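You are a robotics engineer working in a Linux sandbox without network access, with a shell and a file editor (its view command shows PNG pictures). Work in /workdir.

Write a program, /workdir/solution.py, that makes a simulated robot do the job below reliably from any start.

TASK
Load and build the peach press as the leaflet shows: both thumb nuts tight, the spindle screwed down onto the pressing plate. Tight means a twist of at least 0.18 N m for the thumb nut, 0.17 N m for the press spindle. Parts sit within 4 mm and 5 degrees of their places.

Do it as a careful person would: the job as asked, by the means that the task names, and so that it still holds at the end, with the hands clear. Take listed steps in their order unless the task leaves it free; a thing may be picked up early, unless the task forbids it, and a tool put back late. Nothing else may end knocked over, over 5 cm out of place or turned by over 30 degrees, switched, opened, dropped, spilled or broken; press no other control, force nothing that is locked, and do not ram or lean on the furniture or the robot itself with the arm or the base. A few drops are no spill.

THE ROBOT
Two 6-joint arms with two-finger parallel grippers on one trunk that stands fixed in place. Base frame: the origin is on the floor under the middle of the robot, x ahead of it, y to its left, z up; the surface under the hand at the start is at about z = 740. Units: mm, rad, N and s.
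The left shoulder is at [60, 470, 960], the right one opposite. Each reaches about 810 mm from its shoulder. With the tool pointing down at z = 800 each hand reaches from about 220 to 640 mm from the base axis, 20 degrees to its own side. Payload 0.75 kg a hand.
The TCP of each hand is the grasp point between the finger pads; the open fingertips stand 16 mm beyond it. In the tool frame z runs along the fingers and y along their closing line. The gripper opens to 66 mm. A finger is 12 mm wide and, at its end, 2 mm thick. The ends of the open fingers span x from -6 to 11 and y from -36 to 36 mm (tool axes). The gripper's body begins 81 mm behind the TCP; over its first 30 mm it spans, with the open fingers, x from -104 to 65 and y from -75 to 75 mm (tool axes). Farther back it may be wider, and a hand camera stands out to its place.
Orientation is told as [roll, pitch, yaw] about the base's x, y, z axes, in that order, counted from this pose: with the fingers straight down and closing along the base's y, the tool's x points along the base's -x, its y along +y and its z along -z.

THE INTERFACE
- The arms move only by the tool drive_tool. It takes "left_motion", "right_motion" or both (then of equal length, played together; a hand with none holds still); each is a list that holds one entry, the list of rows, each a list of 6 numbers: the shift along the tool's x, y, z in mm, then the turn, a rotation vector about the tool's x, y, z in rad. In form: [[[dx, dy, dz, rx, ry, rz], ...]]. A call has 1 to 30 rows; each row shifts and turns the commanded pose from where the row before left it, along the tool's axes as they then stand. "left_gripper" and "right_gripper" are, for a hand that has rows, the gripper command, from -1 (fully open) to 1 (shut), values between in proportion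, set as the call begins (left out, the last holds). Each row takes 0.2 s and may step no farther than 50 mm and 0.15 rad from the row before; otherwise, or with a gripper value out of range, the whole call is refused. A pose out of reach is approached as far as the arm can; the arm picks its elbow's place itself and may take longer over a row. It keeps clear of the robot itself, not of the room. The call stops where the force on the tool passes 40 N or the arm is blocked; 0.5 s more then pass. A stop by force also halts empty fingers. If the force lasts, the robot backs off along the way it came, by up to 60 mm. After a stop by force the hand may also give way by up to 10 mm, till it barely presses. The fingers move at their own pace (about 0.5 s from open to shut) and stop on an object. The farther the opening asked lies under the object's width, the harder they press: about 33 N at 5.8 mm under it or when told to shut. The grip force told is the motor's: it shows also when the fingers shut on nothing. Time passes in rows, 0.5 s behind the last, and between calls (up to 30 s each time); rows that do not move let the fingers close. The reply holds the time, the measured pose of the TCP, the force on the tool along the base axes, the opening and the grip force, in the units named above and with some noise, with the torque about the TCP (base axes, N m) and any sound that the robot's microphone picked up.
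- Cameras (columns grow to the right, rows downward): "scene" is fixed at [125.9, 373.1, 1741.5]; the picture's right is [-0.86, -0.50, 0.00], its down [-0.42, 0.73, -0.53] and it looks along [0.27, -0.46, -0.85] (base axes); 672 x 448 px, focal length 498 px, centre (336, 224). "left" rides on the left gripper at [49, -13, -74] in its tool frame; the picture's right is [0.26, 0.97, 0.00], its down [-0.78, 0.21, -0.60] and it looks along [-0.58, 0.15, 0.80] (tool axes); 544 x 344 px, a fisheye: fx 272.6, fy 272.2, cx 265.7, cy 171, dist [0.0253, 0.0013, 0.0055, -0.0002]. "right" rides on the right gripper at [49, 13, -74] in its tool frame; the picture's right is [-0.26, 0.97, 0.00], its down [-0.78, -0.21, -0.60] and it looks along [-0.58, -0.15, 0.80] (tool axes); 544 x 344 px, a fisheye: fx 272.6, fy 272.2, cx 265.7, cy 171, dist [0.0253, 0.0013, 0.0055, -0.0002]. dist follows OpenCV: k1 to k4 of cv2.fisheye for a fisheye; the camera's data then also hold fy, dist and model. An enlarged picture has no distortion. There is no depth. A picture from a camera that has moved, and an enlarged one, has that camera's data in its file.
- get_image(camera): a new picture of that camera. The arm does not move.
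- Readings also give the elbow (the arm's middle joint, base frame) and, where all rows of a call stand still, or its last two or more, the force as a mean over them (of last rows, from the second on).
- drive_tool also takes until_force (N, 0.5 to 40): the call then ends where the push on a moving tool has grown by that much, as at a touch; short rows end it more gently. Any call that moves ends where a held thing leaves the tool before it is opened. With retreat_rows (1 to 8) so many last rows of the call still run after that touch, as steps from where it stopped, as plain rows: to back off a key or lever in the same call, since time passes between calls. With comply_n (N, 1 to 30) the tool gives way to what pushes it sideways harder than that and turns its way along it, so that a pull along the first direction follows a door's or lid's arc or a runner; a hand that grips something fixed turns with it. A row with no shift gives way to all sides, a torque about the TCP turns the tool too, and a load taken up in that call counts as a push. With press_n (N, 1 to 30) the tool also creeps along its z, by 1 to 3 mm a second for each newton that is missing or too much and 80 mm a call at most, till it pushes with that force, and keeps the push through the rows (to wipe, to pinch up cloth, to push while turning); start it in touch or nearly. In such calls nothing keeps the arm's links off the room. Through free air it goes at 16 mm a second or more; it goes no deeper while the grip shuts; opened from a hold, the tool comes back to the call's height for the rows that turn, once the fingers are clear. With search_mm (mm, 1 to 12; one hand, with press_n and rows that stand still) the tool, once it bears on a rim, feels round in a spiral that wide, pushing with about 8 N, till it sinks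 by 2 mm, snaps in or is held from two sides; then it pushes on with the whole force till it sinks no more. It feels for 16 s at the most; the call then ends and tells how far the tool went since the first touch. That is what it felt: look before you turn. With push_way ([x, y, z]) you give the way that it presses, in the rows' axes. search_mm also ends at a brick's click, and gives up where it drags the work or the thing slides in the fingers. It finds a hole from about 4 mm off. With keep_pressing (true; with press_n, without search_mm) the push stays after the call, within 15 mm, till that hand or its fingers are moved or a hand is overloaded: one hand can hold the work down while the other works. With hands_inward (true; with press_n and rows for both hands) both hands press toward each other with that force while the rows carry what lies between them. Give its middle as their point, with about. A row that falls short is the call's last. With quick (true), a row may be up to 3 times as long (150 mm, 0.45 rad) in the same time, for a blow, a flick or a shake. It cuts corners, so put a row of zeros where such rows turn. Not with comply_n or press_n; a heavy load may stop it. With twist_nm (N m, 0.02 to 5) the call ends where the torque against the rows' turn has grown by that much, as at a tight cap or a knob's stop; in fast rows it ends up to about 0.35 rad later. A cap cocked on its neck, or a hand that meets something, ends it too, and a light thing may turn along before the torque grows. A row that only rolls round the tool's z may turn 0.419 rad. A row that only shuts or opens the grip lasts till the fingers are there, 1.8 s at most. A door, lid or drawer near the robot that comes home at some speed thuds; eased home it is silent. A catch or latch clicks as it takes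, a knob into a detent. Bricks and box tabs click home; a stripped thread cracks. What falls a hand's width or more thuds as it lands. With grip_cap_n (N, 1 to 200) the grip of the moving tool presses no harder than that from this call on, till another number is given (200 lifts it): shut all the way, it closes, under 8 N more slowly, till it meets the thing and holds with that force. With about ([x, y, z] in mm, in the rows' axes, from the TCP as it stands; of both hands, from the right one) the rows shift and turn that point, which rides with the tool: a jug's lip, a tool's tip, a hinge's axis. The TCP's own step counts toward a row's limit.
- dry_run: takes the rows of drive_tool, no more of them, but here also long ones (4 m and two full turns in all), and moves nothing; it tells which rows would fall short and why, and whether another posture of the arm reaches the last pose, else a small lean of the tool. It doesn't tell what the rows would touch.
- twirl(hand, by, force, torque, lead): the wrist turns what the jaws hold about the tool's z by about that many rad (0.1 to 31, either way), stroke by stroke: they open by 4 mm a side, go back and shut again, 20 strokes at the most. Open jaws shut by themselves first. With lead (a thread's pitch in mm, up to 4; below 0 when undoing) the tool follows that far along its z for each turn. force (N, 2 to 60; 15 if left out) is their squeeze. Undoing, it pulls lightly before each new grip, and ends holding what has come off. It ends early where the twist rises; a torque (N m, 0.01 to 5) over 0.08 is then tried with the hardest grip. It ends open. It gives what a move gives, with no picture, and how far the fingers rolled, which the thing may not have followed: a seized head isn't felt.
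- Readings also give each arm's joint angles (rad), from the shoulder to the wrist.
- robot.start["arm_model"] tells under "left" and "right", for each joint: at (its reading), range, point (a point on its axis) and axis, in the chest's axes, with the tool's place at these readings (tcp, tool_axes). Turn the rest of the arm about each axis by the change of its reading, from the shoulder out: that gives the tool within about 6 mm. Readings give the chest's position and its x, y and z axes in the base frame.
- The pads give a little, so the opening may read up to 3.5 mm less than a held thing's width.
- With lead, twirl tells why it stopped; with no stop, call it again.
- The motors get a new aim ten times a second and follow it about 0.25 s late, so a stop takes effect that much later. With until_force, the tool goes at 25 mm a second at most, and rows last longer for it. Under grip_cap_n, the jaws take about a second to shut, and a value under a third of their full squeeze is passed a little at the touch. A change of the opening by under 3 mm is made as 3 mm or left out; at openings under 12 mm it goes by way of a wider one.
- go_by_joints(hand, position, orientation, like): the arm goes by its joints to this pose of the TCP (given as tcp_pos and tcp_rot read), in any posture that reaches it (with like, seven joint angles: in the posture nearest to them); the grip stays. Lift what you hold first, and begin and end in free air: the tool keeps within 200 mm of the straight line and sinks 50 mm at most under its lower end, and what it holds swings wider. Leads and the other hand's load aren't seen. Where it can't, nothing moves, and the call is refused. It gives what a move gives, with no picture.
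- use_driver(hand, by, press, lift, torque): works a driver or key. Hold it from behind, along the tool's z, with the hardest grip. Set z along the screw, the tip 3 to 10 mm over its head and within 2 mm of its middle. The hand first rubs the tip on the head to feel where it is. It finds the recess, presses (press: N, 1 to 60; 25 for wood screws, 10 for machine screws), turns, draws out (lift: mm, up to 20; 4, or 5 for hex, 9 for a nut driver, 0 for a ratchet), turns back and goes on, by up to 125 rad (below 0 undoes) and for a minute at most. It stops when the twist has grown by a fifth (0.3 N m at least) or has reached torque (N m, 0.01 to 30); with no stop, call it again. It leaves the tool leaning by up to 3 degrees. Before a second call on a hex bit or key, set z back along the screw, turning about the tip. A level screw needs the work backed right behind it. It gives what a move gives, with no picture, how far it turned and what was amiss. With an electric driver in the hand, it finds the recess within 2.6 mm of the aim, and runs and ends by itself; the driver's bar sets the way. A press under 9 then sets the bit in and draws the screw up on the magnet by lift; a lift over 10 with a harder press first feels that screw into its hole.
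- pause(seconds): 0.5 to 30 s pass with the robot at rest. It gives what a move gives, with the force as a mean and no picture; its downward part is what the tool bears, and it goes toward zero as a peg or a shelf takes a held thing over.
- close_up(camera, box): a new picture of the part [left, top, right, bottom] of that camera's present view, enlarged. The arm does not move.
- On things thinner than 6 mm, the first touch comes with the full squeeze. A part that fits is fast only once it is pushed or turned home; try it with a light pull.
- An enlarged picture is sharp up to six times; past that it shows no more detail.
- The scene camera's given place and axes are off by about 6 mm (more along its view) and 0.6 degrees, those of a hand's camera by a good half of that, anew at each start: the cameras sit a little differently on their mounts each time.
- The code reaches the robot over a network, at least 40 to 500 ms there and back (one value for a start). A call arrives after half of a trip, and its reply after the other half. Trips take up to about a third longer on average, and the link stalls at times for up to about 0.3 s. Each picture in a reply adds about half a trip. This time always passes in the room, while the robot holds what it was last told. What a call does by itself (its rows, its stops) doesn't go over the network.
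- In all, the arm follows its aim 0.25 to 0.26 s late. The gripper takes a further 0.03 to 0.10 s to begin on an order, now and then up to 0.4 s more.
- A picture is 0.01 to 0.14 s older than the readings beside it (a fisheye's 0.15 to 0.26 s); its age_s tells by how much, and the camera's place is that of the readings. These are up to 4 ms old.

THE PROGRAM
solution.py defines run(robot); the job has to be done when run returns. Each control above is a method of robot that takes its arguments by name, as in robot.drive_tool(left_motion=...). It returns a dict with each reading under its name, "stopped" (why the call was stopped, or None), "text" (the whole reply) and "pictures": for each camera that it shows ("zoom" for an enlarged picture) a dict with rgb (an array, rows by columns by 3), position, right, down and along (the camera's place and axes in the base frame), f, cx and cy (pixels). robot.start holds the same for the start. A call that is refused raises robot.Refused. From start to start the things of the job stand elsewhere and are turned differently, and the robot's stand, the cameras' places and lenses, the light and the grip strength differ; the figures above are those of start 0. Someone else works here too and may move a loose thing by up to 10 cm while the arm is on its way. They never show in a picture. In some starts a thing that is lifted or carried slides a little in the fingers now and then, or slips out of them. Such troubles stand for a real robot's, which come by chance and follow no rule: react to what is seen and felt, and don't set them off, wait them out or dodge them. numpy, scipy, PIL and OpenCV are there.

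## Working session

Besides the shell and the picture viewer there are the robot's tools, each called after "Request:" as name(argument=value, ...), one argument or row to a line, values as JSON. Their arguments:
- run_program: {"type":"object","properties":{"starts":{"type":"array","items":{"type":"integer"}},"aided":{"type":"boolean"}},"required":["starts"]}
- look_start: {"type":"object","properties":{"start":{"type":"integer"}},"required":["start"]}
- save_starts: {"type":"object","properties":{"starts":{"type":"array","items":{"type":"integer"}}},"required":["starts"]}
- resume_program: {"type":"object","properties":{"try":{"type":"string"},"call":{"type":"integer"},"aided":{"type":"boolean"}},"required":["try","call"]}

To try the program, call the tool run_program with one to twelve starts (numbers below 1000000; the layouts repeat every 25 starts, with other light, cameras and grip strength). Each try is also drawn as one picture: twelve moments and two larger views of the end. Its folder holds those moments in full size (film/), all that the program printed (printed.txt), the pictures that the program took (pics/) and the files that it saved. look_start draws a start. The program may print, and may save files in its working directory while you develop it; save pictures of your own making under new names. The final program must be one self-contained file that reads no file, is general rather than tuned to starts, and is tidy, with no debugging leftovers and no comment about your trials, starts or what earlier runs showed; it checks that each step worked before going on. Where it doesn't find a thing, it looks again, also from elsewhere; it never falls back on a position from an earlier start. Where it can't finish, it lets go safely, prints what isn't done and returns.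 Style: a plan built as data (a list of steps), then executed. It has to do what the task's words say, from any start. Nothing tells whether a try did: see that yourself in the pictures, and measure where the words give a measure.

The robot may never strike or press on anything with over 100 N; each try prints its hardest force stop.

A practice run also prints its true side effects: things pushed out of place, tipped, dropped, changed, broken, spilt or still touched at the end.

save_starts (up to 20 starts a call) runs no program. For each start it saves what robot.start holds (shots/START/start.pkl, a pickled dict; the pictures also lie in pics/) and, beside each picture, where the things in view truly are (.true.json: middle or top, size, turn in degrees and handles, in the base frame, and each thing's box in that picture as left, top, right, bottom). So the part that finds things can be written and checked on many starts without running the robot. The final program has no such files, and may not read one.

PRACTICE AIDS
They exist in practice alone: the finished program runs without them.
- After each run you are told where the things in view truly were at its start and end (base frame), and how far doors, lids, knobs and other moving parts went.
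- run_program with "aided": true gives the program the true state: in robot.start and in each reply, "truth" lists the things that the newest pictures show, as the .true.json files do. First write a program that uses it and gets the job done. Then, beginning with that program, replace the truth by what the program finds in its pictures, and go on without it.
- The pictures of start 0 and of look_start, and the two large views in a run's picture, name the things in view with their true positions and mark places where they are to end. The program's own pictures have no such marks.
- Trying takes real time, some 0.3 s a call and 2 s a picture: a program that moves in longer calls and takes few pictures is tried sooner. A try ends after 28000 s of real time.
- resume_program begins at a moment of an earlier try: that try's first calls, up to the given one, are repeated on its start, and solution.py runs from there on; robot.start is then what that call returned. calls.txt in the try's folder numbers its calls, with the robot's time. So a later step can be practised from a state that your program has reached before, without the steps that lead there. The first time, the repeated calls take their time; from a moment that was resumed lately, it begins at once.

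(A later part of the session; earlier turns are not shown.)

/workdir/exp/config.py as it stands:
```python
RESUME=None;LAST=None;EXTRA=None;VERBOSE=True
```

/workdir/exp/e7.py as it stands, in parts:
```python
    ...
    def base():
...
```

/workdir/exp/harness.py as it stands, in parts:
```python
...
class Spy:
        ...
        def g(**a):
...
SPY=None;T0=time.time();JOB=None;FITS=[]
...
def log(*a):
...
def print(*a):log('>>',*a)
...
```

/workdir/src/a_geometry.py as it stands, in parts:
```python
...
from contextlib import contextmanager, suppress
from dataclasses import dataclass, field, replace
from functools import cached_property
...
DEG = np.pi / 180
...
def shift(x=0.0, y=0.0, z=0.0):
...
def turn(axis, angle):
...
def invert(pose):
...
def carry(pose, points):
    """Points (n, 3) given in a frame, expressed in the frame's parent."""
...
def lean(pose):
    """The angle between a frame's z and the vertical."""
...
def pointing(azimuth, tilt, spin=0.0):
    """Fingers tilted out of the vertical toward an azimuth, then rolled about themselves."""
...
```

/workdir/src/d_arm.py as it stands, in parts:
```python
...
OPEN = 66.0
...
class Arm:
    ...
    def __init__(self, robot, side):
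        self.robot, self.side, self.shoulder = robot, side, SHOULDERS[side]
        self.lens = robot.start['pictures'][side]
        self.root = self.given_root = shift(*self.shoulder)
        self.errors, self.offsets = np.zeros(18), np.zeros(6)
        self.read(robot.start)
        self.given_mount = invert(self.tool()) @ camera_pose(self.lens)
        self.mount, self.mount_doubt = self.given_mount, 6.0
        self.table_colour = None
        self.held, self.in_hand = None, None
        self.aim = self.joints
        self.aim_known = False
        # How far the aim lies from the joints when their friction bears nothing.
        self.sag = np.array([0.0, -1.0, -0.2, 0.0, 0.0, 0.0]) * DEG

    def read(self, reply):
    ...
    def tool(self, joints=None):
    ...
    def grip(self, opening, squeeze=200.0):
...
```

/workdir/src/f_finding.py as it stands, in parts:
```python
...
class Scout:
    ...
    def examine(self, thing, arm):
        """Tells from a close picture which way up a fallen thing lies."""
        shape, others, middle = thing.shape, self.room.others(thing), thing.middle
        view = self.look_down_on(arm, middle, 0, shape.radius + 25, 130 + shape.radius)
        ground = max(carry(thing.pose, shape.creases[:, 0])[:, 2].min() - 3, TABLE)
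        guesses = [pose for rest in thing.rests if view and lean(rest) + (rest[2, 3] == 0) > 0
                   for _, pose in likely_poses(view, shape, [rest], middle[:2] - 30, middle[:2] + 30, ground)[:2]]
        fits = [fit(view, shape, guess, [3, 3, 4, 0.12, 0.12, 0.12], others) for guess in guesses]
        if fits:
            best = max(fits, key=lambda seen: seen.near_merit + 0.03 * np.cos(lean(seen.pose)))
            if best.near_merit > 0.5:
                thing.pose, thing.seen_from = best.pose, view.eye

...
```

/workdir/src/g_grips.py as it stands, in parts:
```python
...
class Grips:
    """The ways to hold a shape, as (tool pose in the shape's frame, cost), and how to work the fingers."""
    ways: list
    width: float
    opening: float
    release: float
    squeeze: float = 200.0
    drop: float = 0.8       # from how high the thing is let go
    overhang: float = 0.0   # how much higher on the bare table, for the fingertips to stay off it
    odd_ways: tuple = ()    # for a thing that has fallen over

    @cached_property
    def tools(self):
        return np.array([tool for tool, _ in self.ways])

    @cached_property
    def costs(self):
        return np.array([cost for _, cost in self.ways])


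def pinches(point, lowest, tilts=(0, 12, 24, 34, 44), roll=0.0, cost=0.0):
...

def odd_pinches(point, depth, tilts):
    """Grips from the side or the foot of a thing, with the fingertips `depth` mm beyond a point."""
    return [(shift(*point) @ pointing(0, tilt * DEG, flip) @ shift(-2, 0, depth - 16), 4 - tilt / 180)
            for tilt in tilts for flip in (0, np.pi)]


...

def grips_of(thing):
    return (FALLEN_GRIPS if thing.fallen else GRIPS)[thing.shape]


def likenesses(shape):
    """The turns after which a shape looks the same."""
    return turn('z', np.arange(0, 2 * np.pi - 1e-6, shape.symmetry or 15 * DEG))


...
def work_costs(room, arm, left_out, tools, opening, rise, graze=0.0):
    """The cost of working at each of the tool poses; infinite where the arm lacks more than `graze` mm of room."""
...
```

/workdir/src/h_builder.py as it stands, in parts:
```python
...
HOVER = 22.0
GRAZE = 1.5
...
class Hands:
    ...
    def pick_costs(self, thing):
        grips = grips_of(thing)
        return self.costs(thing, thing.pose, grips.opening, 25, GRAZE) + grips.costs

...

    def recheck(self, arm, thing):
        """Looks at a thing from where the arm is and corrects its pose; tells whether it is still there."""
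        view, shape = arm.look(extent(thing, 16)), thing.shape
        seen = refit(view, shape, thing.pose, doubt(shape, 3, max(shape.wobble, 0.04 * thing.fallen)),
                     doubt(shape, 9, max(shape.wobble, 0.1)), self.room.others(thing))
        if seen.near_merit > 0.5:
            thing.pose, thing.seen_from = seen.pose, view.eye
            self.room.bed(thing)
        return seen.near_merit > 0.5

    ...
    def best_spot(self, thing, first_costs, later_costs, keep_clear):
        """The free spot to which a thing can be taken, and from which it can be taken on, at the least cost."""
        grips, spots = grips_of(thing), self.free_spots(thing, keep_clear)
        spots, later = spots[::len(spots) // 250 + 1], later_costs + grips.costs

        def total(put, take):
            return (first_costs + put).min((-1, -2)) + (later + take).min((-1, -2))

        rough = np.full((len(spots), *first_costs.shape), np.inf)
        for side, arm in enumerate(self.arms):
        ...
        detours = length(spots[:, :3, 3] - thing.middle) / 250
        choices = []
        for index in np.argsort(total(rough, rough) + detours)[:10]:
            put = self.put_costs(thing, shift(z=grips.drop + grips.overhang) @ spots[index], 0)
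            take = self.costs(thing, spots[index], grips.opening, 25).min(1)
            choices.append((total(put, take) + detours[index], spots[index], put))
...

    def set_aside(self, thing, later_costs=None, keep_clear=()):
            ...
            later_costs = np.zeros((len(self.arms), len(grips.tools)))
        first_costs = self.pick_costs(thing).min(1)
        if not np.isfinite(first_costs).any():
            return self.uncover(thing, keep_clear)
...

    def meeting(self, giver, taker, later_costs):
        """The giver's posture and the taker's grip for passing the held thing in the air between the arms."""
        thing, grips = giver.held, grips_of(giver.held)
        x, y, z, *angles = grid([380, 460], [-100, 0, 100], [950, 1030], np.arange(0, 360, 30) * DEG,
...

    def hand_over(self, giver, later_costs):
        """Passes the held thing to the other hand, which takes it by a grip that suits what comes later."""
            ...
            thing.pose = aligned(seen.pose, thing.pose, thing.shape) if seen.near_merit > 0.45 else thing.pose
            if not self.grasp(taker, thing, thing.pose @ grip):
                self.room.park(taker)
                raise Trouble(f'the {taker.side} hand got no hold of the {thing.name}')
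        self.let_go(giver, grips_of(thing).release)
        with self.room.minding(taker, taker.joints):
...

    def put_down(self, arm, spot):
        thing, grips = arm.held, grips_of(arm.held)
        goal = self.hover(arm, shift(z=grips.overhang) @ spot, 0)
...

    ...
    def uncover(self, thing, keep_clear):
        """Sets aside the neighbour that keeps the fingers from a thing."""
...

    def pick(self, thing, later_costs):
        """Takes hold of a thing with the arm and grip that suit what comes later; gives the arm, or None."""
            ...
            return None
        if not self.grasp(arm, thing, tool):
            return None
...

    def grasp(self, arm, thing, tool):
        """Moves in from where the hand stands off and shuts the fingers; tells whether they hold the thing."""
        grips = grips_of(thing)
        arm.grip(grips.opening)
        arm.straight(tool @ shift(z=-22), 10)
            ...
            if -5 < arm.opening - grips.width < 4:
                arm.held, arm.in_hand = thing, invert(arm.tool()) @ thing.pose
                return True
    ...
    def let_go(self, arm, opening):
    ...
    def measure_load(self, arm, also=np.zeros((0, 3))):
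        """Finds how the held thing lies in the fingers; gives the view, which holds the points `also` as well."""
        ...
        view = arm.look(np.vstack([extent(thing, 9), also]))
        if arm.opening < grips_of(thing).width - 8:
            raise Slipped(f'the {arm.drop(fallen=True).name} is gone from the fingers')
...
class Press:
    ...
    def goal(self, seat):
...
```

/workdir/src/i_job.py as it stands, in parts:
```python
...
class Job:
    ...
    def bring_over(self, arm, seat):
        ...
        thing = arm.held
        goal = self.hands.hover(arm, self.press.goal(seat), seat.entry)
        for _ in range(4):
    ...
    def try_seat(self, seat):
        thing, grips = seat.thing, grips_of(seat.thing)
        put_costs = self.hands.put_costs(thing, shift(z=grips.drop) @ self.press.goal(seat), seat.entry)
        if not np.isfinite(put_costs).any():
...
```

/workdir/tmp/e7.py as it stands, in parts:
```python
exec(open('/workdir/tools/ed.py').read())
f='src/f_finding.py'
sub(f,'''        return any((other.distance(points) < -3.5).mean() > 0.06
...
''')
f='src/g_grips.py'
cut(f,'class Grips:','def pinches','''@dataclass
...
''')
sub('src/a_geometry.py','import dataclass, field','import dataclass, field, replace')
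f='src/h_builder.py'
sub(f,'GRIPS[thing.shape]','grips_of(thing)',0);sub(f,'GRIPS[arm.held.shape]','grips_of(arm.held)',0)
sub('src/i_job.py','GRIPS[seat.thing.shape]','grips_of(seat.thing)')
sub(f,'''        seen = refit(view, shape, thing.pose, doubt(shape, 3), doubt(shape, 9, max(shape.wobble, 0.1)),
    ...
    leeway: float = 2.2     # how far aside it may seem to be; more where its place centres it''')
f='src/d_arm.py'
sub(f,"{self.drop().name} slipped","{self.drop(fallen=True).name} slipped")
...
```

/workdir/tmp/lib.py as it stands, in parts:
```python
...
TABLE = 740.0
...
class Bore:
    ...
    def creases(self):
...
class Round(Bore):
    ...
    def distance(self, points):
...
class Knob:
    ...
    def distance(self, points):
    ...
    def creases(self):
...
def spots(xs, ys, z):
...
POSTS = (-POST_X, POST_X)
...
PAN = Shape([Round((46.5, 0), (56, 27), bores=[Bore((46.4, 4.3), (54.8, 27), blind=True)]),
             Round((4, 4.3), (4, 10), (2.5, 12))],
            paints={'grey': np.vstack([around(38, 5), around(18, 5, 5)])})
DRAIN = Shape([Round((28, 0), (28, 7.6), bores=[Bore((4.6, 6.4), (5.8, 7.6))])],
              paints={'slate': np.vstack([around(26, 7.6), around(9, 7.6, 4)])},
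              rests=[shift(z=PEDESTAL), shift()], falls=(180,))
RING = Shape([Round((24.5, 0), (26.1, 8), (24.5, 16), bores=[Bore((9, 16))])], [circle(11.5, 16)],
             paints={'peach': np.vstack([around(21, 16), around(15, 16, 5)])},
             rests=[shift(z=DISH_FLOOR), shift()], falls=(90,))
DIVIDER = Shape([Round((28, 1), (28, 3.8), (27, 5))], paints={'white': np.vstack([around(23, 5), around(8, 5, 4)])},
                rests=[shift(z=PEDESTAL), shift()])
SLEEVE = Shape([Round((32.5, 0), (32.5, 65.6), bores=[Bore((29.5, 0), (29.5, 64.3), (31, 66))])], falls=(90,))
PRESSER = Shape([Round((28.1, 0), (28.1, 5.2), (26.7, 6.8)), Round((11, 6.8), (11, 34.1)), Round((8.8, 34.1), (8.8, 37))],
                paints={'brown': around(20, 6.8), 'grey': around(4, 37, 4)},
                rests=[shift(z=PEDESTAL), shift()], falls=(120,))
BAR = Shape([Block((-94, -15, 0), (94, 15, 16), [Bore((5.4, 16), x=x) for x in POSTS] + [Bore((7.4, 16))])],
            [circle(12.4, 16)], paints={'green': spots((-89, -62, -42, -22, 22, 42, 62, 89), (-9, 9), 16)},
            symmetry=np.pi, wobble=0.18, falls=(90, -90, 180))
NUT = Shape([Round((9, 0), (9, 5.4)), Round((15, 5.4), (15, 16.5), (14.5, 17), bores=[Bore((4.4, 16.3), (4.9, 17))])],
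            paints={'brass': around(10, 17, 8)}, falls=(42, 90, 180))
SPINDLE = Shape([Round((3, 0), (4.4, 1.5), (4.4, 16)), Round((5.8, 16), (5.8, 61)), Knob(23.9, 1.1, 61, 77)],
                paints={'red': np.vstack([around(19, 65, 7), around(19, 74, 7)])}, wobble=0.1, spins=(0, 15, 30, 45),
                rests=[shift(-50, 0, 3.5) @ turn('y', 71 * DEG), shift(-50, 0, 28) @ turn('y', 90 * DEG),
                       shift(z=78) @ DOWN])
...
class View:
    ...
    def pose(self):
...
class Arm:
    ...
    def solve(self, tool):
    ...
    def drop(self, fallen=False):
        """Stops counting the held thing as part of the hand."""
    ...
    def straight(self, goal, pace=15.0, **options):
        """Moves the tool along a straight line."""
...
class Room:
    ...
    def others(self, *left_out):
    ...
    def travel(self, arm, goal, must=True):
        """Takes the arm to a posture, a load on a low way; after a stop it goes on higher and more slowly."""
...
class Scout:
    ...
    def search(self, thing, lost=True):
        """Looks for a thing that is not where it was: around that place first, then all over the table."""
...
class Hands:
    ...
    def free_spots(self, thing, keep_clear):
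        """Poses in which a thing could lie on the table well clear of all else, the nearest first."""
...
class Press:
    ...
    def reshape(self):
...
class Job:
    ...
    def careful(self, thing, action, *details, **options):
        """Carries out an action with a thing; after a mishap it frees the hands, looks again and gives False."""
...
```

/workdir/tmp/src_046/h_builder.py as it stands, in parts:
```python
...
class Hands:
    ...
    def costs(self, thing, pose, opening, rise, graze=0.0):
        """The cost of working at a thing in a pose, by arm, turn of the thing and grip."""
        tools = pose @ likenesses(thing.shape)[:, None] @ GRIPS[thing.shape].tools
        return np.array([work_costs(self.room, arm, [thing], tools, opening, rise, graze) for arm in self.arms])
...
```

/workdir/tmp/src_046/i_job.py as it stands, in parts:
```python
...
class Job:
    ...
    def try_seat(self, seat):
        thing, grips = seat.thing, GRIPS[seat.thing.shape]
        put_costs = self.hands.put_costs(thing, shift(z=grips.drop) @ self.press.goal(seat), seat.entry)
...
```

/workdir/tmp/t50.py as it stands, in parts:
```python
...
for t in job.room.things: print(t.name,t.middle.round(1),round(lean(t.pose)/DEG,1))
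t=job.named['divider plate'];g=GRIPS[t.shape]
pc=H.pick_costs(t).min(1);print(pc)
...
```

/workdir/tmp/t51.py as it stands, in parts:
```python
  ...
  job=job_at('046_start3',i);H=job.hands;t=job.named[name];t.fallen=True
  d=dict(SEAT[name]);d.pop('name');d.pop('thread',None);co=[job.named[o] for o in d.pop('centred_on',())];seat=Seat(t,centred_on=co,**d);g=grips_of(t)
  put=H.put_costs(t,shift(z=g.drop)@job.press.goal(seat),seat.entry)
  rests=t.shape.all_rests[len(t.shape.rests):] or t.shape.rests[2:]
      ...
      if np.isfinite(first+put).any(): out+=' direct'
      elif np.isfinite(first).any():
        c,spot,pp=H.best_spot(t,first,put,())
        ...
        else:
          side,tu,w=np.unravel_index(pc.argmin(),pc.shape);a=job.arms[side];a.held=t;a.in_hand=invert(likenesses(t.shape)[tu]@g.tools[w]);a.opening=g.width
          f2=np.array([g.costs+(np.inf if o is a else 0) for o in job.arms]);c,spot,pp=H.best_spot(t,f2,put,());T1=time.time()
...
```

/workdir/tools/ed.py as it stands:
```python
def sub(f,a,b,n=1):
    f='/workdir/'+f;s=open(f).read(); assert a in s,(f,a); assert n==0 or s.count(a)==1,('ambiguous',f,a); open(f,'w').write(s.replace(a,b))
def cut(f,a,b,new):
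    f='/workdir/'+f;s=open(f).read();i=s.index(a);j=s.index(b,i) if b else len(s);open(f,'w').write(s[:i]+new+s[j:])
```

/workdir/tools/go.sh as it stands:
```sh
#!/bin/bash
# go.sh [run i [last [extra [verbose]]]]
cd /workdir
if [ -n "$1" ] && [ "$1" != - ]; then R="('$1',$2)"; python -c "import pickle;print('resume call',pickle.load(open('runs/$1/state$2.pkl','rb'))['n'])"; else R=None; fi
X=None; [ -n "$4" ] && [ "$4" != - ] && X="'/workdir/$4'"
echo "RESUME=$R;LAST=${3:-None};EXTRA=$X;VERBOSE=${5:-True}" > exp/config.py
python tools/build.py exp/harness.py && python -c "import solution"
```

```bash
cd /workdir && cat > tmp/e8.py <<'E'
exec(open('/workdir/tools/ed.py').read())
sub('src/a_geometry.py','import dataclass, field, replace','import dataclass, field')
f='src/g_grips.py'
sub(f,"    odd_ways: tuple = ()    # for a thing that has fallen over\n","")
cut(f,'def odd_pinches','def likenesses','''def odd_pinches(point, depth, tilts, roll=0.0):
    """Grips from the side or the foot of a thing, with the fingertips `depth` mm beyond a point."""
    return [(shift(*point) @ turn('x', roll * DEG) @ pointing(0, tilt * DEG, flip) @ shift(-2, 0, depth - 16), 0.0)
            for tilt in tilts for flip in (0, np.pi)]


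EITHER_WAY = (0, 16, -16, 32, -32)
GRIPS = {
    PAN: Grips(pinches((0, 51.3, 19), 11, (*EITHER_WAY, 42, -42), roll=-20), width=2, opening=26, release=15),
    DRAIN: Grips(pinches((0, 0, 4), -2) + pinches((0, 0, 5), 1.2, (0, 12, 24), cost=3), 56, OPEN, 64, drop=3),
    RING: Grips(pinches((0, 0, 9), 2.5), width=52, opening=64, release=62, squeeze=3.5),
    DIVIDER: Grips(pinches((0, 0, 2.5), -3.5) + pinches((0, 0, 3), 1, (0, 12), cost=3), 56, OPEN, OPEN, overhang=4),
    SLEEVE: Grips(pinches((0, 31, 60), 51, EITHER_WAY) + pinches((0, 31, 60), 51, (46, -46), cost=3), 3, 20, 13),
    PRESSER: Grips(pinches((0, 0, 28), 20), width=22, opening=40, release=32),
    BAR: Grips([way for x in (0, 25, -25, 50, -50) for roll in (0, 14, -14)
                for way in pinches((x, 0, 9), 6 if roll else 3, (0, 15, 30, 42), roll, (x / 25) ** 2 + 2 * abs(roll) / 14)],
               width=30, opening=44, release=42),
    NUT: Grips(pinches((0, 0, 11), 3), width=30, opening=46, release=40),
    SPINDLE: Grips([(shift(z=69) @ pointing(0, tilt * DEG, flip) @ shift(-2 * (tilt > 0), 0, -back), (tilt + 12 * back) / 100)
                    for back in (4, 10) for tilt in (0, 30, 45, 60, 75, 90, 105, 120) for flip in (0, np.pi)], 48, 60, 58),
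}
# A thing that has fallen over is taken up by one of these, for the other hand to take it from there.
ODD_GRIPS = [
    (DRAIN, Grips(odd_pinches((0, 0, 3), 3.2, [180]) + odd_pinches((0, 0, 3), 2, [166, 154]), 56, OPEN, OPEN)),
    (RING, Grips(odd_pinches((0, 0, 8), 7, [110, 130, 150]), 52, 64, 62, squeeze=3.5)),
    (SLEEVE, Grips(odd_pinches((0, 31, 7), 5, [120, 132, 228, 240]), 3, 20, 13)),
    (PRESSER, Grips(odd_pinches((0, 0, 3.4), 6, [110, 130, 150, 170]), 56, OPEN, OPEN)),
    (BAR, Grips([way for x in (25, -25) for way in odd_pinches((x, 0, 8), 4, [140, 160, 180])], 30, 44, 42)),
    (BAR, Grips([way for x in (30, -30) for way in odd_pinches((x, 0, 8), 6, [0, 20, 40], 90)], 16, 32, 28)),
    (NUT, Grips(odd_pinches((0, 0, 11.2), 7, [105, 125]) + odd_pinches((0, 0, 11), 3.3, [145, 163, 180]), 30, 46, 40)),
    (SPINDLE, Grips(odd_pinches((0, 0, 68), 4, [135, 150]), 48, 60, 58)),
]
HOLES = {BAR: spots((0, *POSTS), [0], 16), NUT: spots([0], [0], 17)}


''')
sub('src/d_arm.py','self.held, self.in_hand = None, None','self.held, self.in_hand, self.grips = None, None, None')
sub('src/i_job.py','grips_of(seat.thing)','GRIPS[seat.thing.shape]')
f='src/h_builder.py'
sub(f,'grips_of(arm.held)','arm.grips',0)
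cut(f,'    def costs(self','    def recheck','''    def costs(self, thing, pose, grips, opening, rise, graze=0.0):
        """The cost of working at a thing in a pose, by arm, turn of the thing and grip."""
        tools = pose @ likenesses(thing.shape)[:, None] @ grips.tools
        return np.array([work_costs(self.room, arm, [thing], tools, opening, rise, graze) for arm in self.arms])

    def pick_costs(self, thing, grips=None):
        grips = grips or GRIPS[thing.shape]
        return self.costs(thing, thing.pose, grips, grips.opening, 25, GRAZE) + grips.costs

    def put_costs(self, thing, goal, entry):
        grips = GRIPS[thing.shape]
        return self.costs(thing, shift(z=grips.drop) @ goal, grips, grips.release, entry + HOVER).min(1)

''')
sub('src/i_job.py','shift(z=grips.drop) @ self.press.goal(seat), seat.entry)','self.press.goal(seat), seat.entry)')
sub(f,"shift(z=grips.drop + grips.overhang) @ spots[index], 0)","shift(z=grips.overhang) @ spots[index], 0)")
sub(f,"spots[index], grips.opening, 25)","spots[index], grips, grips.opening, 25)")
cut(f,"        first_costs = self.pick_costs(thing).min(1)\n        if not","    def meeting(",'''        cost, spot, put_costs = self.best_spot(thing, self.pick_costs(thing).min(1), later_costs, keep_clear)
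        if np.isfinite(cost):
            arm = self.pick(thing, put_costs)
        else:
            choices = [grips] + [odd for shape, odd in ODD_GRIPS if shape is thing.shape and thing.fallen]
            usable = [choice for choice in choices if np.isfinite(self.pick_costs(thing, choice)).any()]
            if not usable:
                return self.uncover(thing, keep_clear)
            arm = self.pick(thing, np.zeros((len(self.arms), 1)), usable[-1])
            if arm:
                self.measure_load(arm)
                first_costs = np.array([grips.costs + (np.inf if other is arm else 0) for other in self.arms])
                _, spot, put_costs = self.best_spot(thing, first_costs, later_costs, keep_clear)
                arm = self.hand_over(arm, put_costs)
        if arm:
            self.put_down(arm, spot)
        return bool(arm)

''')
sub(f,"        choices = []\n        for index in np.argsort(total(rough, rough) + detours)[:10]:","        choices = []\n        for index in np.argsort(total(rough, rough) + detours)[:10 if np.isfinite(first_costs).any() else 0]:")
sub(f,"thing, grips = giver.held, grips_of(giver.held)","thing, grips = giver.held, GRIPS[giver.held.shape]")
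sub(f,"self.grasp(taker, thing, thing.pose @ grip)","self.grasp(taker, thing, GRIPS[thing.shape], thing.pose @ grip)")
sub(f,"self.let_go(giver, grips_of(thing).release)","self.let_go(giver, giver.grips.release)")
sub(f,"    def pick(self, thing, later_costs):","    def pick(self, thing, later_costs, grips=None):")
sub(f,'''        grips = grips_of(thing)
        costs = self.pick_costs(thing) + later''','''        grips = grips or GRIPS[thing.shape]
        costs = self.pick_costs(thing, grips) + later''')
sub(f,"self.grasp(arm, thing, tool)","self.grasp(arm, thing, grips, tool)")
sub(f,"def grasp(self, arm, thing, tool)","def grasp(self, arm, thing, grips, tool)")
sub(f,'''        grips = grips_of(thing)
        arm.grip(grips.opening)''','''        arm.grip(grips.opening)''')
sub(f,"arm.held, arm.in_hand = thing, invert(arm.tool()) @ thing.pose","arm.held, arm.in_hand, arm.grips = thing, invert(arm.tool()) @ thing.pose, grips")
sub(f,"arm.opening < grips_of(thing).width - 8:","arm.opening < arm.grips.width - 8:")
sub(f,'grips_of(thing)','GRIPS[thing.shape]',0)
sub('src/f_finding.py','''        guesses = [pose for rest in thing.rests if view and lean(rest) + (rest[2, 3] == 0) > 0
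''','''        rests = [rest for rest in thing.rests if carry(rest, shape.creases[:, 0])[:, 2].min() < 2]
        guesses = [pose for rest in rests if view
''')
f='tmp/t51.py'
sub(f,"g=grips_of(t)","g=GRIPS[t.shape]");sub(f,"shift(z=g.drop)@job","job")
sub(f,"elif np.isfinite(first).any():","else:")
sub(f,"          side,tu,w=","""          us=[c for c in [g]+[o for s,o in ODD_GRIPS if s is t.shape] if np.isfinite(H.pick_costs(t,c)).any()]
          if not us: print(out,'NO GRIP');continue
          og=us[-1];pc=H.pick_costs(t,og)
          side,tu,w=""")
sub(f,"@g.tools[w]);a.opening=g.width","@og.tools[w]);a.opening=og.width")
E
python tmp/e8.py; grep -n "put_costs\|best_spot" tools/plan_all.py | head; python tmp/t51.py 1 | cut -c1-250
```

```text
31:        pose0=th.pose;put=job.hands.put_costs(th,shift(z=g.drop)@goal,seat.entry);tag=th.name.split()[0][:3]+th.name.split()[-1][:3]
38:            elif not np.isfinite(pk+put).any():out.append(f'{tag}:aside({job.hands.best_spot(th,put,())[0]:.1f})')
first thumb nut lean 42 at [433. 220. 752.] pick 0.9 direct 0s
first thumb nut lean 42 at [ 547. -163.  752.] pick 1.7 direct 0s
first thumb nut lean 90 at [ 515. -104.  755.] pick inf FAIL the first thumb nut cannot be passed to the other hand 2.706613835072426 6s
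first thumb nut lean 90 at [307. 102. 755.] pick 2.2 direct 0s
first thumb nut lean 180 at [386. 123. 748.] pick inf hand over left way 9 [460. 100. 950.] z [-0.   -1.   -0.09] q [-0.42  0.6   1.74 -1.76  1.24 -1.54] taker z [ 0.15  0.99 -0.06] q [0.74 0.81 1.33 2.14 0.82 0.01] (2s) spot 2.7 5s
first thumb nut lean 180 at [550.  85. 748.] pick inf hand over left way 7 [ 380. -100.  950.] z [ 0.86 -0.5  -0.09] q [-1.28  0.75  1.44  2.09  0.88  0.85] taker z [-0.72  0.66 -0.2 ] q [ 0.43  0.83  1.17  1.24  1.85 -0.58] (4s) spot 2.9 7s
drain plate lean 180 at [ 372. -254.  744.] pick inf hand over right way 2 [460. 100. 950.] z [-0.    1.   -0.09] q [ 0.74  0.91  1.09  1.88  0.88 -1.31] taker z [-0.31 -0.95  0.06] q [-0.34  0.81  1.45 -1.58  1.62 -0.07] (3s) spot 7.1 7s
drain plate lean 180 at [502.  18. 744.] pick inf hand over left way 5 [460. 100. 950.] z [-0.   -1.   -0.09] q [-0.42  0.6   1.74 -1.76  1.24 -0.75] taker z [ 0.    0.93 -0.36] q [ 0.72  0.79  1.12  1.42  0.8  -0.14] (2s) spot 6.8 6s
first peach ring lean 90 at [316.  35. 766.] pick inf hand over left way 1 [460. 100. 950.] z [-0.45 -0.78 -0.42] q [-0.42  0.77  1.14 -1.09  1.54 -1.18] taker z [ 0.35  0.61 -0.71] q [0.92 0.72 1.01 0.17 0.65 1.36] (2s) spot 2.8 5s
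first peach ring lean 90 at [338. 142. 766.] pick 2.6 hand over left way 1 [460. 100. 950.] z [-0.45 -0.78 -0.42] q [-0.42  0.77  1.14 -1.09  1.54 -1.18] taker z [ 0.35  0.61 -0.71] q [0.92 0.72 1.01 0.17 0.65 1.36] (2s) spot 3.1 7s
press sleeve lean 90 at [306.  54. 772.] pick 6.2 direct 0s
press sleeve lean 90 at [364. 111. 772.] pick inf hand over left way 0 [460. 100. 950.] z [-0.5  -0.86 -0.09] q [-0.39  0.88  1.16 -1.39  1.68  2.09] taker z [ 0.29  0.5  -0.82] q [ 1.04  0.67  0.89  0.03  0.99 -0.02] (2s) spot 2.1 5s
pressing plate lean 120 at [ 302. -193.  758.] pick inf hand over right way 0 [460. 100. 950.] z [ 0.35  0.61 -0.71] q [ 0.93  0.8   0.88  0.15  0.7  -0.19] taker z [-0.45 -0.78 -0.42] q [-0.36  0.78  1.1  -1.06  1.61  0.39] (2s) spot 2.7 5s
pressing plate lean 120 at [328.  30. 758.] pick inf hand over right way 2 [460. 100. 950.] z [ 0.35  0.61 -0.71] q [ 0.93  0.8   0.88  0.15  0.7  -0.19] taker z [-0.31 -0.95 -0.09] q [-0.31  0.78  1.38 -1.45  1.55  0.65] (2s) spot 2.0 4s
cross bar lean 90 at [489.  42. 755.] pick inf hand over left way 8 [ 380. -100.  950.] z [ 0.61 -0.35 -0.71] q [-1.21  0.72  1.04  0.68  0.85  0.62] taker z [-0.52  0.58 -0.62] q [ 0.46  0.55  1.42  0.89  1.54 -1.05] (0s) spot 3.5 2s
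cross bar lean 90 at [526.  29. 755.] pick inf NO GRIP
cross bar lean 90 at [ 559. -204.  755.] pick inf hand over right way 6 [460. 100. 950.] z [ 0.35  0.61 -0.71] q [0.93 0.8  0.88 0.15 0.7  0.59] taker z [ 0.13 -0.78 -0.61] q [-0.44  0.45  1.48 -0.96  0.91  0.44] (1s) spot 3.9 4s
cross bar lean 90 at [409.  49. 755.] pick inf hand over left way 7 [ 460. -100.  950.] z [-0.   -0.91 -0.42] q [-0.79  0.86  0.96 -1.16  0.78 -0.05] taker z [ 0.26  0.41 -0.88] q [0.74 0.2  1.74 0.21 0.73 0.69] (1s) spot 3.2 3s
cross bar lean 180 at [497.   8. 748.] pick inf hand over left way 9 [460. 100. 950.] z [-0.   -1.   -0.09] q [-0.42  0.6   1.74 -1.76  1.24  0.04] taker z [ 0.24  0.96 -0.16] q [0.72 0.84 1.32 2.13 0.71 0.  ] (1s) spot 3.6 3s
cross bar lean 180 at [432. 121. 748.] pick inf hand over left way 10 [460. 100. 950.] z [-0.   -1.   -0.09] q [-0.42  0.6   1.74 -1.76  1.24  0.04] taker z [ 0.18  0.98 -0.1 ] q [ 0.78  0.7   1.45  2.18  0.75 -0.02] (1s) spot 3.3 3s
press spindle lean 180 at [500. -35. 780.] pick inf hand over left way 3 [460. 100. 950.] z [-0.5  -0.86 -0.09] q [-0.39  0.88  1.16 -1.39  1.68 -0.26] taker z [ 0.12  0.71 -0.69] q [0.83 0.8  0.87 0.58 0.84 0.32] (4s) spot 4.1 10s
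press spindle lean 180 at [ 551. -109.  780.] pick inf hand over right way 3 [ 460. -100.  950.] z [-0.5   0.86 -0.09] q [0.37 0.88 1.15 1.46 1.68 0.29] taker z [ 0.12 -0.71 -0.69] q [-0.86  0.8   0.88 -0.51  0.83 -0.3 ] (3s) spot 4.1 7s
```

```bash
cd /workdir && cat > tmp/e9.py <<'E'
exec(open('/workdir/tools/ed.py').read())
f='src/g_grips.py'
sub(f,'''shift(-2, 0, depth - 16), 0.0)
            for tilt''','''shift(-2, 0, depth - 16),
             abs(180 - tilt) / 30) for tilt''')
sub(f,"6, [0, 20, 40], 90)","6, [140, 160, 180], 90)")
sub(f,"[105, 125]","[118, 132]")
sub('tools/plan_all.py','shift(z=g.drop)@goal','goal');sub('tools/plan_all.py','best_spot(th,put,())','best_spot(th,pk,put,())')
E
python tmp/e9.py; cat > exp/tumble.py <<'E'
import random
H=job.hands;room=job.room;rs=np.random.default_rng(int(abs(job.base.pose[0,3])*10))
def truth_of(thing):
    t=SPY.get_image(camera='scene').get('truth');t=(t['things'] if isinstance(t,dict) else t) or []
    nm=thing.name.replace('first ','').replace('second ','')
    return [(x['centre'],x.get('tilt')) for x in t if x['name']==nm]
def tumble(thing,phi):
    g=GRIPS[thing.shape];tl=np.array([np.pi-lean(t) for t in g.tools])
    later=np.tile(np.where(tl<0.8,8*(0.8-tl),30),(2,1))
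    for _ in range(3):
        arm=H.pick(thing,later)
        if arm:break
    H.measure_load(arm)
    sp=H.free_spots(thing,());best=None
    gaps=np.array([min(o.distance(p[:3,3][None]+[0,0,10]).min() for o in room.others(thing)) for p in sp]);sp=sp[(gaps>55)&(sp[:,0,3]>room.front+110)&(sp[:,0,3]<560)][:60:3] 
    pts=thing.shape.creases[:,0]
    for h in range(2,160,8):
      for p in sp:
        for ax in ('x','y'):
          for sg in(1,-1):
            if thing.shape is BAR and ax=='y':continue
            R=turn(ax,sg*phi*DEG)@likenesses(thing.shape)@shift(*-thing.shape.middle)
            z=-carry(R[0],pts)[:,2].min()
            P=shift(*p[:2,3],TABLE+h+z)@turn('z',np.arange(0,360,45)*DEG)[:,None]@R
            T=(P@invert(arm.in_hand)).reshape(-1,4,4)
            if thing.shape is not BAR and ax=='x':continue
            ok=(T[:,2,2]<0.1)&(np.abs(T[:,2,1])<(1.1 if thing.shape is BAR else .2));T=T[ok]
            if len(T):
                c=work_costs(room,arm,[thing],T,g.release,10)
                if np.isfinite(c.min()) and (best is None or c.min()<best[0]):best=c.min(),T[c.argmin()]
      if best:break
    log('TUMBLE',thing.name,phi,'h',h)
    room.travel(arm,arm.solve(best[1]));arm.drop(fallen=True);arm.grip(OPEN);arm.straight(arm.tool()@shift(z=-40),8)
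    log('  truth',truth_of(thing))
for name,phi in TUMBLES:
    thing=job.named[name]
    try:
        tumble(thing,phi)
        job.scout.search(thing);log('  FOUND',thing.middle,'lean',round(lean(thing.pose)/DEG))
        for k in range(4):
            if lean(thing.pose)<0.2 or thing.shape is SPINDLE and lean(thing.pose)<2:break
            log('  aside',job.careful(thing,H.set_aside,thing),thing.middle,round(lean(thing.pose)/DEG))
        log('  RESULT',truth_of(thing));job.mishaps=0
    except Exception as e:
        log('  ERROR',traceback.format_exc()[-500:])
        for a in job.arms:
            a.held=None;a.grip(OPEN)
E
sed -i 's/^echo "RESUME=\(.*\)" > exp\/config.py/echo "RESUME=\1" > exp\/config.py; [ -f exp\/more.py ] \&\& cat exp\/more.py >> exp\/config.py/' tools/go.sh
echo "TUMBLES=[('first thumb nut',128),('drain plate',128),('cross bar',90),('pressing plate',115),('press sleeve',88),('second thumb nut',88),('first peach ring',88)]" > exp/more.py
tools/go.sh - - 1 exp/tumble.py False; cat exp/config.py
```

```text
RESUME=None;LAST=1;EXTRA='/workdir/exp/tumble.py';VERBOSE=False
TUMBLES=[('first thumb nut',128),('drain plate',128),('cross bar',90),('pressing plate',115),('press sleeve',88),('second thumb nut',88),('first peach ring',88)]
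```

Request:
run_program(
  starts=[11,12,13,14],
  aided=true,
)

```text
start 11: the program ran to its end; ended at 1036 s after 549 calls; force stops 0; side effects: none; picture: runs/047_start11/film.png
truly, at the start (base frame, mm): press base middle [572.0, -145.0, 811.0], turned -104.0 degrees; juice pan middle [411.0, 76.0, 753.0], turned -161.0 degrees; drain plate middle [568.0, 116.0, 764.0], turned -104.0 degrees; press sleeve middle [503.0, 360.0, 773.0], turned -75.0 degrees; peach ring middle [378.0, -381.0, 752.0], turned -98.0 degrees; divider plate middle [589.0, 199.0, 762.0], turned -104.0 degrees; peach ring middle [368.0, -456.0, 752.0], turned -98.0 degrees; pressing plate middle [547.0, 34.0, 779.0], turned -104.0 degrees; cross bar middle [399.0, -272.0, 753.0], turned -77.0 degrees; thumb nut middle [433.0, -92.0, 748.0], turned -147.0 degrees; thumb nut middle [361.0, -571.0, 748.0], turned 7.0 degrees; press spindle middle [457.0, -575.0, 756.0], turned -48.0 degrees; fruit dish middle [373.0, -419.0, 744.0], turned -98.0 degrees; spindle rest middle [557.0, -410.0, 760.0], turned -90.0 degrees; plate board middle [568.0, 116.0, 750.0], turned -104.0 degrees
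truly, at the end (base frame, mm): press base middle [572.0, -145.0, 811.0], turned -104.0 degrees; juice pan middle [411.0, 76.0, 753.0], turned -161.0 degrees; drain plate middle [411.0, 414.0, 744.0], turned -98.0 degrees; press sleeve middle [464.0, 327.0, 773.0], turned -25.0 degrees; peach ring middle [377.0, -385.0, 752.0], turned -99.0 degrees; divider plate middle [589.0, 199.0, 762.0], turned -104.0 degrees; peach ring middle [467.0, -299.0, 748.0], turned -49.0 degrees; pressing plate middle [294.0, 87.0, 759.0], turned 158.0 degrees; cross bar middle [289.0, -447.0, 748.0], turned 70.0 degrees; thumb nut middle [371.0, -31.0, 748.0], turned 22.0 degrees; thumb nut middle [293.0, -52.0, 748.0], turned -173.0 degrees; press spindle middle [457.0, -575.0, 756.0], turned -48.0 degrees; fruit dish middle [373.0, -419.0, 744.0], turned -98.0 degrees; spindle rest middle [557.0, -410.0, 760.0], turned -90.0 degrees; leaflet middle [787.0, -108.0, 873.0], turned -92.0 degrees

start 12: the program ran to its end; ended at 876 s after 555 calls; force stops 2, the hardest at 42 N; side effects: none; picture: runs/047_start12/film.png
truly, at the start (base frame, mm): press base middle [308.0, -139.0, 811.0], turned 175.0 degrees; juice pan middle [352.0, 47.0, 753.0], turned -5.0 degrees; drain plate middle [581.0, 259.0, 764.0], turned -89.0 degrees; press sleeve middle [297.0, 332.0, 773.0], turned 2.0 degrees; peach ring middle [385.0, -404.0, 752.0], turned -115.0 degrees; divider plate middle [579.0, 344.0, 762.0], turned -89.0 degrees; peach ring middle [353.0, -473.0, 752.0], turned -115.0 degrees; pressing plate middle [582.0, 174.0, 779.0], turned -89.0 degrees; cross bar middle [306.0, -446.0, 753.0], turned 67.0 degrees; thumb nut middle [542.0, -40.0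, 748.0], turned -129.0 degrees; thumb nut middle [618.0, -93.0, 748.0], turned -64.0 degrees; press spindle middle [589.0, -280.0, 756.0], turned 148.0 degrees; plate board middle [581.0, 259.0, 750.0], turned -89.0 degrees; fruit dish middle [369.0, -438.0, 744.0], turned -115.0 degrees
truly, at the end (base frame, mm):

start 13: the program ran to its end; ended at 631 s after 407 calls; force stops 0; side effects: none; picture: runs/047_start13/film.png
truly, at the start (base frame, mm): press base middle [402.0, 21.0, 811.0], turned -167.0 degrees; juice pan middle [375.0, 265.0, 753.0], turned 115.0 degrees; drain plate middle [579.0, 219.0, 764.0], turned -86.0 degrees; press sleeve middle [381.0, 401.0, 773.0], turned -90.0 degrees; peach ring middle [306.0, -286.0, 752.0], turned -95.0 degrees; divider plate middle [574.0, 304.0, 762.0], turned -86.0 degrees; peach ring middle [300.0, -362.0, 752.0], turned -95.0 degrees; pressing plate middle [585.0, 135.0, 779.0], turned -86.0 degrees; cross bar middle [624.0, -294.0, 758.0], turned 159.0 degrees; thumb nut middle [508.0, -108.0, 748.0], turned 40.0 degrees; thumb nut middle [461.0, -290.0, 748.0], turned -56.0 degrees; press spindle middle [308.0, -488.0, 756.0], turned -32.0 degrees; plate board middle [579.0, 219.0, 750.0], turned -86.0 degrees; fruit dish middle [303.0, -324.0, 744.0], turned -95.0 degrees
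truly, at the end (base frame, mm):

start 14: the program ran to its end; ended at 807 s after 475 calls; force stops 0; side effects: none; picture: runs/047_start14/film.png
truly, at the start (base frame, mm): press base middle [551.0, -25.0, 811.0], turned -112.0 degrees; juice pan middle [346.0, 168.0, 753.0], turned 134.0 degrees; drain plate middle [532.0, 307.0, 764.0], turned -93.0 degrees; press sleeve middle [335.0, 333.0, 773.0], turned -101.0 degrees; peach ring middle [337.0, -272.0, 752.0], turned -90.0 degrees; divider plate middle [536.0, 392.0, 762.0], turned -93.0 degrees; peach ring middle [337.0, -348.0, 752.0], turned -90.0 degrees; pressing plate middle [528.0, 223.0, 779.0], turned -93.0 degrees; cross bar middle [435.0, -370.0, 748.0], turned -77.0 degrees; thumb nut middle [322.0, -453.0, 748.0], turned -42.0 degrees; thumb nut middle [253.0, -322.0, 748.0], turned -33.0 degrees; press spindle middle [624.0, -290.0, 771.0], turned 117.0 degrees; fruit dish middle [337.0, -310.0, 744.0], turned -90.0 degrees; spindle rest middle [612.0, -332.0, 760.0], turned -93.0 degrees; plate board middle [532.0, 307.0, 750.0], turned -93.0 degrees
truly, at the end (base frame, mm): press base middle [551.0, -25.0, 811.0], turned -112.0 degrees; juice pan middle [346.0, 168.0, 753.0], turned 134.0 degrees; press sleeve middle [394.0, 430.0, 773.0], turned 33.0 degrees; peach ring middle [331.0, -302.0, 752.0], turned -84.0 degrees; peach ring middle [347.0, -349.0, 752.0], turned -87.0 degrees; pressing plate middle [353.0, 650.0, 759.0], turned 26.0 degrees; cross bar middle [255.0, -256.0, 751.0], turned 37.0 degrees; thumb nut middle [523.0, -454.0, 748.0], turned -142.0 degrees; thumb nut middle [253.0, -322.0, 748.0], turned -33.0 degrees; press spindle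 middle [624.0, -290.0, 771.0], turned 117.0 degrees; fruit dish middle [347.0, -310.0, 744.0], turned -85.0 degrees; spindle rest middle [612.0, -332.0, 760.0], turned -93.0 degrees; plate board middle [532.0, 307.0, 750.0], turned -93.0 degrees
```

```bash
cd /workdir; for s in 11 12 13 14; do echo "=== $s"; grep -E "TUMBLE|  truth|FOUND|aside|RESULT|ERROR|Trouble|Error|>>|!!" runs/047_start$s/log.txt | cut -c1-190; done
```

```text
=== 11
[98 213s 216] TUMBLE first thumb nut 128 h 106
[102 227s 228] !! drive_tool ['heard: thud']
[104 230s 230]   truth [([371.0, -31.0, 748.0], 0), ([361.0, -571.0, 748.0], 0)]
[104 230s 230] >> first thumb nut: looking for it again
[114 254s 254]   FOUND [373.9 -28.7 748.5] lean 0
[115 254s 255]   RESULT [([371.0, -31.0, 748.0], 0), ([361.0, -571.0, 748.0], 0)]
[137 290s 279] TUMBLE drain plate 128 h 98
[139 302s 289] !! drive_tool ['heard: thud', 'stopped in row 6 (left hand): the held thing left the tool; the commanded pose is now the measured one']
[139 302s 289]   ERROR   if all(arm.follow(leg, min(pace, limit)) for leg, limit in zip(legs, (15, pace, 12)) if len(leg)):
[165 341s 315] TUMBLE cross bar 90 h 74
[171 355s 328]   truth [([369.0, -236.0, 811.0], 89)]
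[171 355s 328] >> cross bar: looking for it again
[178 371s 344]   FOUND [ 514.2 -136.2  763.5] lean 84
[183 380s 349]   aside False [ 515.9 -137.6  765.6] 80
[189 388s 354]   aside False [ 517.4 -131.6  754.4] 85
[210 432s 388]   aside False [ 625.7 -213.8  798.3] 90
[221 455s 411]   aside False [ 497.7 -225.1  801.7] 92
[222 455s 413]   RESULT [([289.0, -447.0, 748.0], 180)]
[249 496s 436] TUMBLE pressing plate 115 h 74
[254 510s 447]   truth [([364.0, 359.0, 758.0], 121)]
[254 510s 447] >> pressing plate: looking for it again
[261 523s 457]   FOUND [366.4 361.5 757.7] lean 120
[330 638s 564]   aside True [296.4  90.2 758.5] 0
[331 638s 565]   RESULT [([294.0, 87.0, 759.0], 0)]
[351 671s 584] TUMBLE press sleeve 88 h 2
[352 675s 587] !! drive_tool ['stopped in row 10 (left hand): the held thing left the tool; the commanded pose is now the measured one']
[352 675s 587]   ERROR  if all(arm.follow(leg, min(pace, limit)) for leg, limit in zip(legs, (15, pace, 12)) if len(leg)):
[381 717s 613] TUMBLE second thumb nut 88 h 2
[387 732s 625]   truth [([371.0, -31.0, 748.0], 0), ([397.0, -121.0, 754.0], 90)]
[387 732s 625] >> second thumb nut: looking for it again
[395 746s 637]   FOUND [ 396.3 -115.4  754.9] lean 90
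[400 758s 644] >> second thumb nut: looking for it again
[408 773s 656]   aside False [ 400.6 -118.6  754.9] 90
[469 880s 755]   aside True [296.4 -49.7 748.5] 0
[470 880s 756]   RESULT [([371.0, -31.0, 748.0], 0), ([293.0, -52.0, 748.0], 0)]
[490 916s 780] TUMBLE first peach ring 88 h 2
[496 932s 792]   truth [([377.0, -385.0, 752.0], 0), ([444.0, -301.0, 766.0], 90)]
[496 932s 792] >> first peach ring: looking for it again
[504 950s 807]   FOUND [ 384.6 -334.3  863.2] lean 82
[508 960s 814] >> first peach ring: looking for it again
[515 977s 828]   aside False [ 448.  -298.3  766.1] 90
[548 1034s 867]   aside True [ 471.4 -296.7  748. ] 0
[549 1034s 868]   RESULT [([377.0, -385.0, 752.0], 0), ([467.0, -299.0, 748.0], 0)]
=== 12
[106 186s 205] TUMBLE first thumb nut 128 h 106
[111 200s 219] !! drive_tool ['heard: thud']
[113 202s 221]   truth [([351.0, -283.0, 748.0], 0), ([618.0, -93.0, 748.0], 0)]
[113 202s 221] >> first thumb nut: looking for it again
[120 218s 238]   FOUND [ 378.9 -357.1  882.8] lean 30
[124 227s 248] >> first thumb nut: looking for it again
[130 240s 264]   aside False [ 361.4 -395.   883.5] 16
[134 247s 270] >> first thumb nut: looking for it again
[140 259s 286]   aside False [ 337.2 -439.7  883. ] 19
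[144 267s 292] >> first thumb nut: looking for it again
[151 278s 306]   aside False [ 346.6 -413.   881.5] 22
[155 285s 312] >> first thumb nut: looking for it again
[161 293s 320]   aside False [ 353.1 -278.9  748.5] 0
[162 293s 321]   RESULT [([351.0, -283.0, 748.0], 0), ([618.0, -93.0, 748.0], 0)]
[183 320s 337] TUMBLE drain plate 128 h 42
[189 332s 347]   truth []
[189 332s 347] >> drain plate: looking for it again
[196 343s 354]   FOUND [425.9 253.7 743.8] lean 0
[197 343s 355]   RESULT []
[221 374s 378] TUMBLE cross bar 90 h 66
[227 386s 388]   truth []
[227 386s 388] >> cross bar: looking for it again
[234 396s 397]   FOUND [494.7 -54.7 748. ] lean 0
[235 396s 398]   RESULT []
[256 424s 417] TUMBLE pressing plate 115 h 26
[262 440s 429]   truth []
[262 440s 429] >> pressing plate: looking for it again
[272 461s 449]   FOUND [564.5 364.4 766.7] lean 120
[276 466s 454] >> pressing plate: looking for it again
[283 478s 467]   aside False [571.  346.4 858.4] 108
[287 487s 475] >> pressing plate: looking for it again
[294 502s 491]   aside False [563.5 343.5 888.8] 107
[298 513s 500] >> pressing plate: looking for it again
[305 529s 516]   aside False [570.7 338.7 855.7] 108
[309 540s 524] >> pressing plate: looking for it again
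[316 554s 538]   aside False [562.1 341.  892.3] 107
[317 554s 539]   RESULT []
[333 573s 552] TUMBLE press sleeve 88 h 2
[338 585s 562]   truth []
[338 585s 562] >> press sleeve: looking for it again
[345 597s 573]   FOUND [311.1 349.6 772.5] lean 90
[374 636s 604]   aside True [308.5 351.1 773. ] 0
[375 636s 605]   RESULT []
[397 662s 623] TUMBLE second thumb nut 88 h 2
[403 675s 635]   truth []
[403 675s 635] >> second thumb nut: looking for it again
[410 684s 644]   FOUND [ 313.2 -558.9  754.9] lean 90
[424 706s 659] !! drive_tool ['stops so far: 1, the hardest at 40 N', 'stopped in row 4 (right hand): the force on the tool passed its limit at 40 N (the readings are from after the stop); t
[424 706s 659] >> second thumb nut: no hold, trying again
[427 710s 661]   aside False [ 312.8 -559.8  754.9] 90
[446 739s 679] !! drive_tool ['stops so far: 2, the hardest at 42 N', 'stopped in row 4 (right hand): the force on the tool passed its limit at 42 N (the readings are from after the stop); t
[489 801s 747]   aside True [239.7   1.1 748.5] 0
[490 801s 747]   RESULT []
[509 827s 766] >> first peach ring: no hold, trying again
[529 848s 784] >> first peach ring: no hold, trying again
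[550 871s 804] >> first peach ring: no hold, trying again
[553 875s 807]   ERROR Traceback (most recent call last):
AttributeError: 'NoneType' object has no attribute 'held'
=== 13
[113 198s 211] TUMBLE first thumb nut 128 h 106
[116 209s 221] !! drive_tool ['heard: thud']
[118 211s 223]   truth [([372.0, -463.0, 748.0], 0), ([461.0, -290.0, 748.0], 0)]
[118 211s 223] >> first thumb nut: looking for it again
[128 229s 242]   FOUND [ 366.5 -463.1  748.5] lean 0
[129 229s 244]   RESULT [([372.0, -463.0, 748.0], 0), ([461.0, -290.0, 748.0], 0)]
[148 254s 260] TUMBLE drain plate 128 h 42
[154 268s 271]   truth [([436.0, 547.0, 744.0], 180)]
[154 268s 271] >> drain plate: looking for it again
[161 279s 279]   FOUND [430.8 546.4 743.8] lean 0
[162 279s 280]   RESULT [([436.0, 547.0, 744.0], 180)]
[187 313s 303] TUMBLE cross bar 90 h 74
[194 332s 319]   truth [([424.0, -176.0, 748.0], 0)]
[194 332s 319] >> cross bar: looking for it again
[201 342s 327]   FOUND [ 418.7 -176.7  748. ] lean 0
[202 342s 328]   RESULT [([424.0, -176.0, 748.0], 0)]
[221 366s 343] TUMBLE pressing plate 115 h 74
[227 379s 353]   truth [([366.0, 612.0, 759.0], 0)]
[227 379s 353] >> pressing plate: looking for it again
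[234 389s 361]   FOUND [361.3 611.7 758.5] lean 0
[235 389s 363]   RESULT [([366.0, 612.0, 759.0], 0)]
[255 410s 376] TUMBLE press sleeve 88 h 2
[260 421s 386]   truth [([524.0, 501.0, 772.0], 90)]
[260 421s 386] >> press sleeve: looking for it again
[267 433s 397]   FOUND [518.9 500.5 772.5] lean 90
[296 471s 427]   aside True [532.3 501.5 773. ] 0
[297 471s 428]   RESULT [([537.0, 502.0, 773.0], 0)]
[316 494s 444] TUMBLE second thumb nut 88 h 2
[322 507s 455]   truth [([372.0, -463.0, 748.0], 0), ([396.0, -377.0, 754.0], 90)]
[322 507s 455] >> second thumb nut: looking for it again
[329 521s 471]   FOUND [ 311.6 -366.2  882. ] lean 26
[333 528s 477] >> second thumb nut: looking for it again
[339 540s 494]   aside False [ 355.1 -454.3  780.7] 6
[340 540s 495]   RESULT [([372.0, -463.0, 748.0], 0), ([396.0, -377.0, 754.0], 90)]
[362 568s 521] TUMBLE first peach ring 88 h 2
[367 578s 531]   truth [([431.0, -413.0, 766.0], 90), ([302.0, -363.0, 752.0], 0)]
[367 578s 531] >> first peach ring: looking for it again
[374 588s 539]   FOUND [ 426.5 -413.2  766.1] lean 90
[406 630s 572]   aside True [ 426.7 -410.   748. ] 0
[407 630s 573]   RESULT []
=== 14
[108 210s 222] TUMBLE first thumb nut 128 h 114
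[111 221s 231] !! drive_tool ['heard: thud']
[113 224s 233]   truth [([523.0, -454.0, 748.0], 0), ([253.0, -322.0, 748.0], 0)]
[113 224s 233] >> first thumb nut: looking for it again
[121 238s 245]   FOUND [ 527.3 -459.8  748.5] lean 0
[122 238s 246]   RESULT [([523.0, -454.0, 748.0], 0), ([253.0, -322.0, 748.0], 0)]
[143 268s 265] TUMBLE drain plate 128 h 42
[149 282s 277]   truth []
[149 282s 277] >> drain plate: looking for it again
[156 294s 286]   FOUND [511.6 561.2 743.8] lean 0
[157 294s 287]   RESULT []
[163 306s 293] >> cross bar: looking for it again
[187 342s 318] TUMBLE cross bar 90 h 74
[193 359s 334]   truth [([464.0, -311.0, 805.0], 89)]
[193 359s 334] >> cross bar: looking for it again
[205 384s 358]   FOUND [ 434.1 -119.4  780.8] lean 50
[211 399s 368] >> cross bar: looking for it again
[219 419s 388]   aside False [497.9 -13.  770.6] 101
[226 433s 397]   aside False [498.9 -14.3 766.9] 94
[248 478s 428]   aside False [469.8 -61.9 806.4] 102
[265 501s 443] >> cross bar: no hold, trying again
[268 506s 446]   aside False [469.7 -62.6 802.1] 103
[269 506s 446]   RESULT [([260.0, -252.0, 752.0], 173)]
[290 536s 467] TUMBLE pressing plate 115 h 74
[296 551s 480]   truth [([353.0, 650.0, 759.0], 0)]
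[296 551s 480] >> pressing plate: looking for it again
[303 563s 491]   FOUND [362.3 647.7 758.5] lean 0
[304 563s 492]   RESULT [([353.0, 650.0, 759.0], 0)]
[324 588s 509] TUMBLE press sleeve 88 h 2
[329 601s 521]   truth [([398.0, 428.0, 772.0], 90)]
[329 601s 521] >> press sleeve: looking for it again
[337 616s 533]   FOUND [404.8 424.8 772.5] lean 90
[368 662s 566]   aside True [401.  426.5 773. ] 0
[369 662s 567]   RESULT [([394.0, 430.0, 773.0], 180)]
[388 692s 588] >> second thumb nut: no hold, trying again
[413 722s 615] >> second thumb nut: no hold, trying again
[438 755s 642] >> second thumb nut: no hold, trying again
[441 760s 646]   ERROR Traceback (most recent call last):
AttributeError: 'NoneType' object has no attribute 'held'
[473 804s 687]   ERROR Traceback (most recent call last):
```

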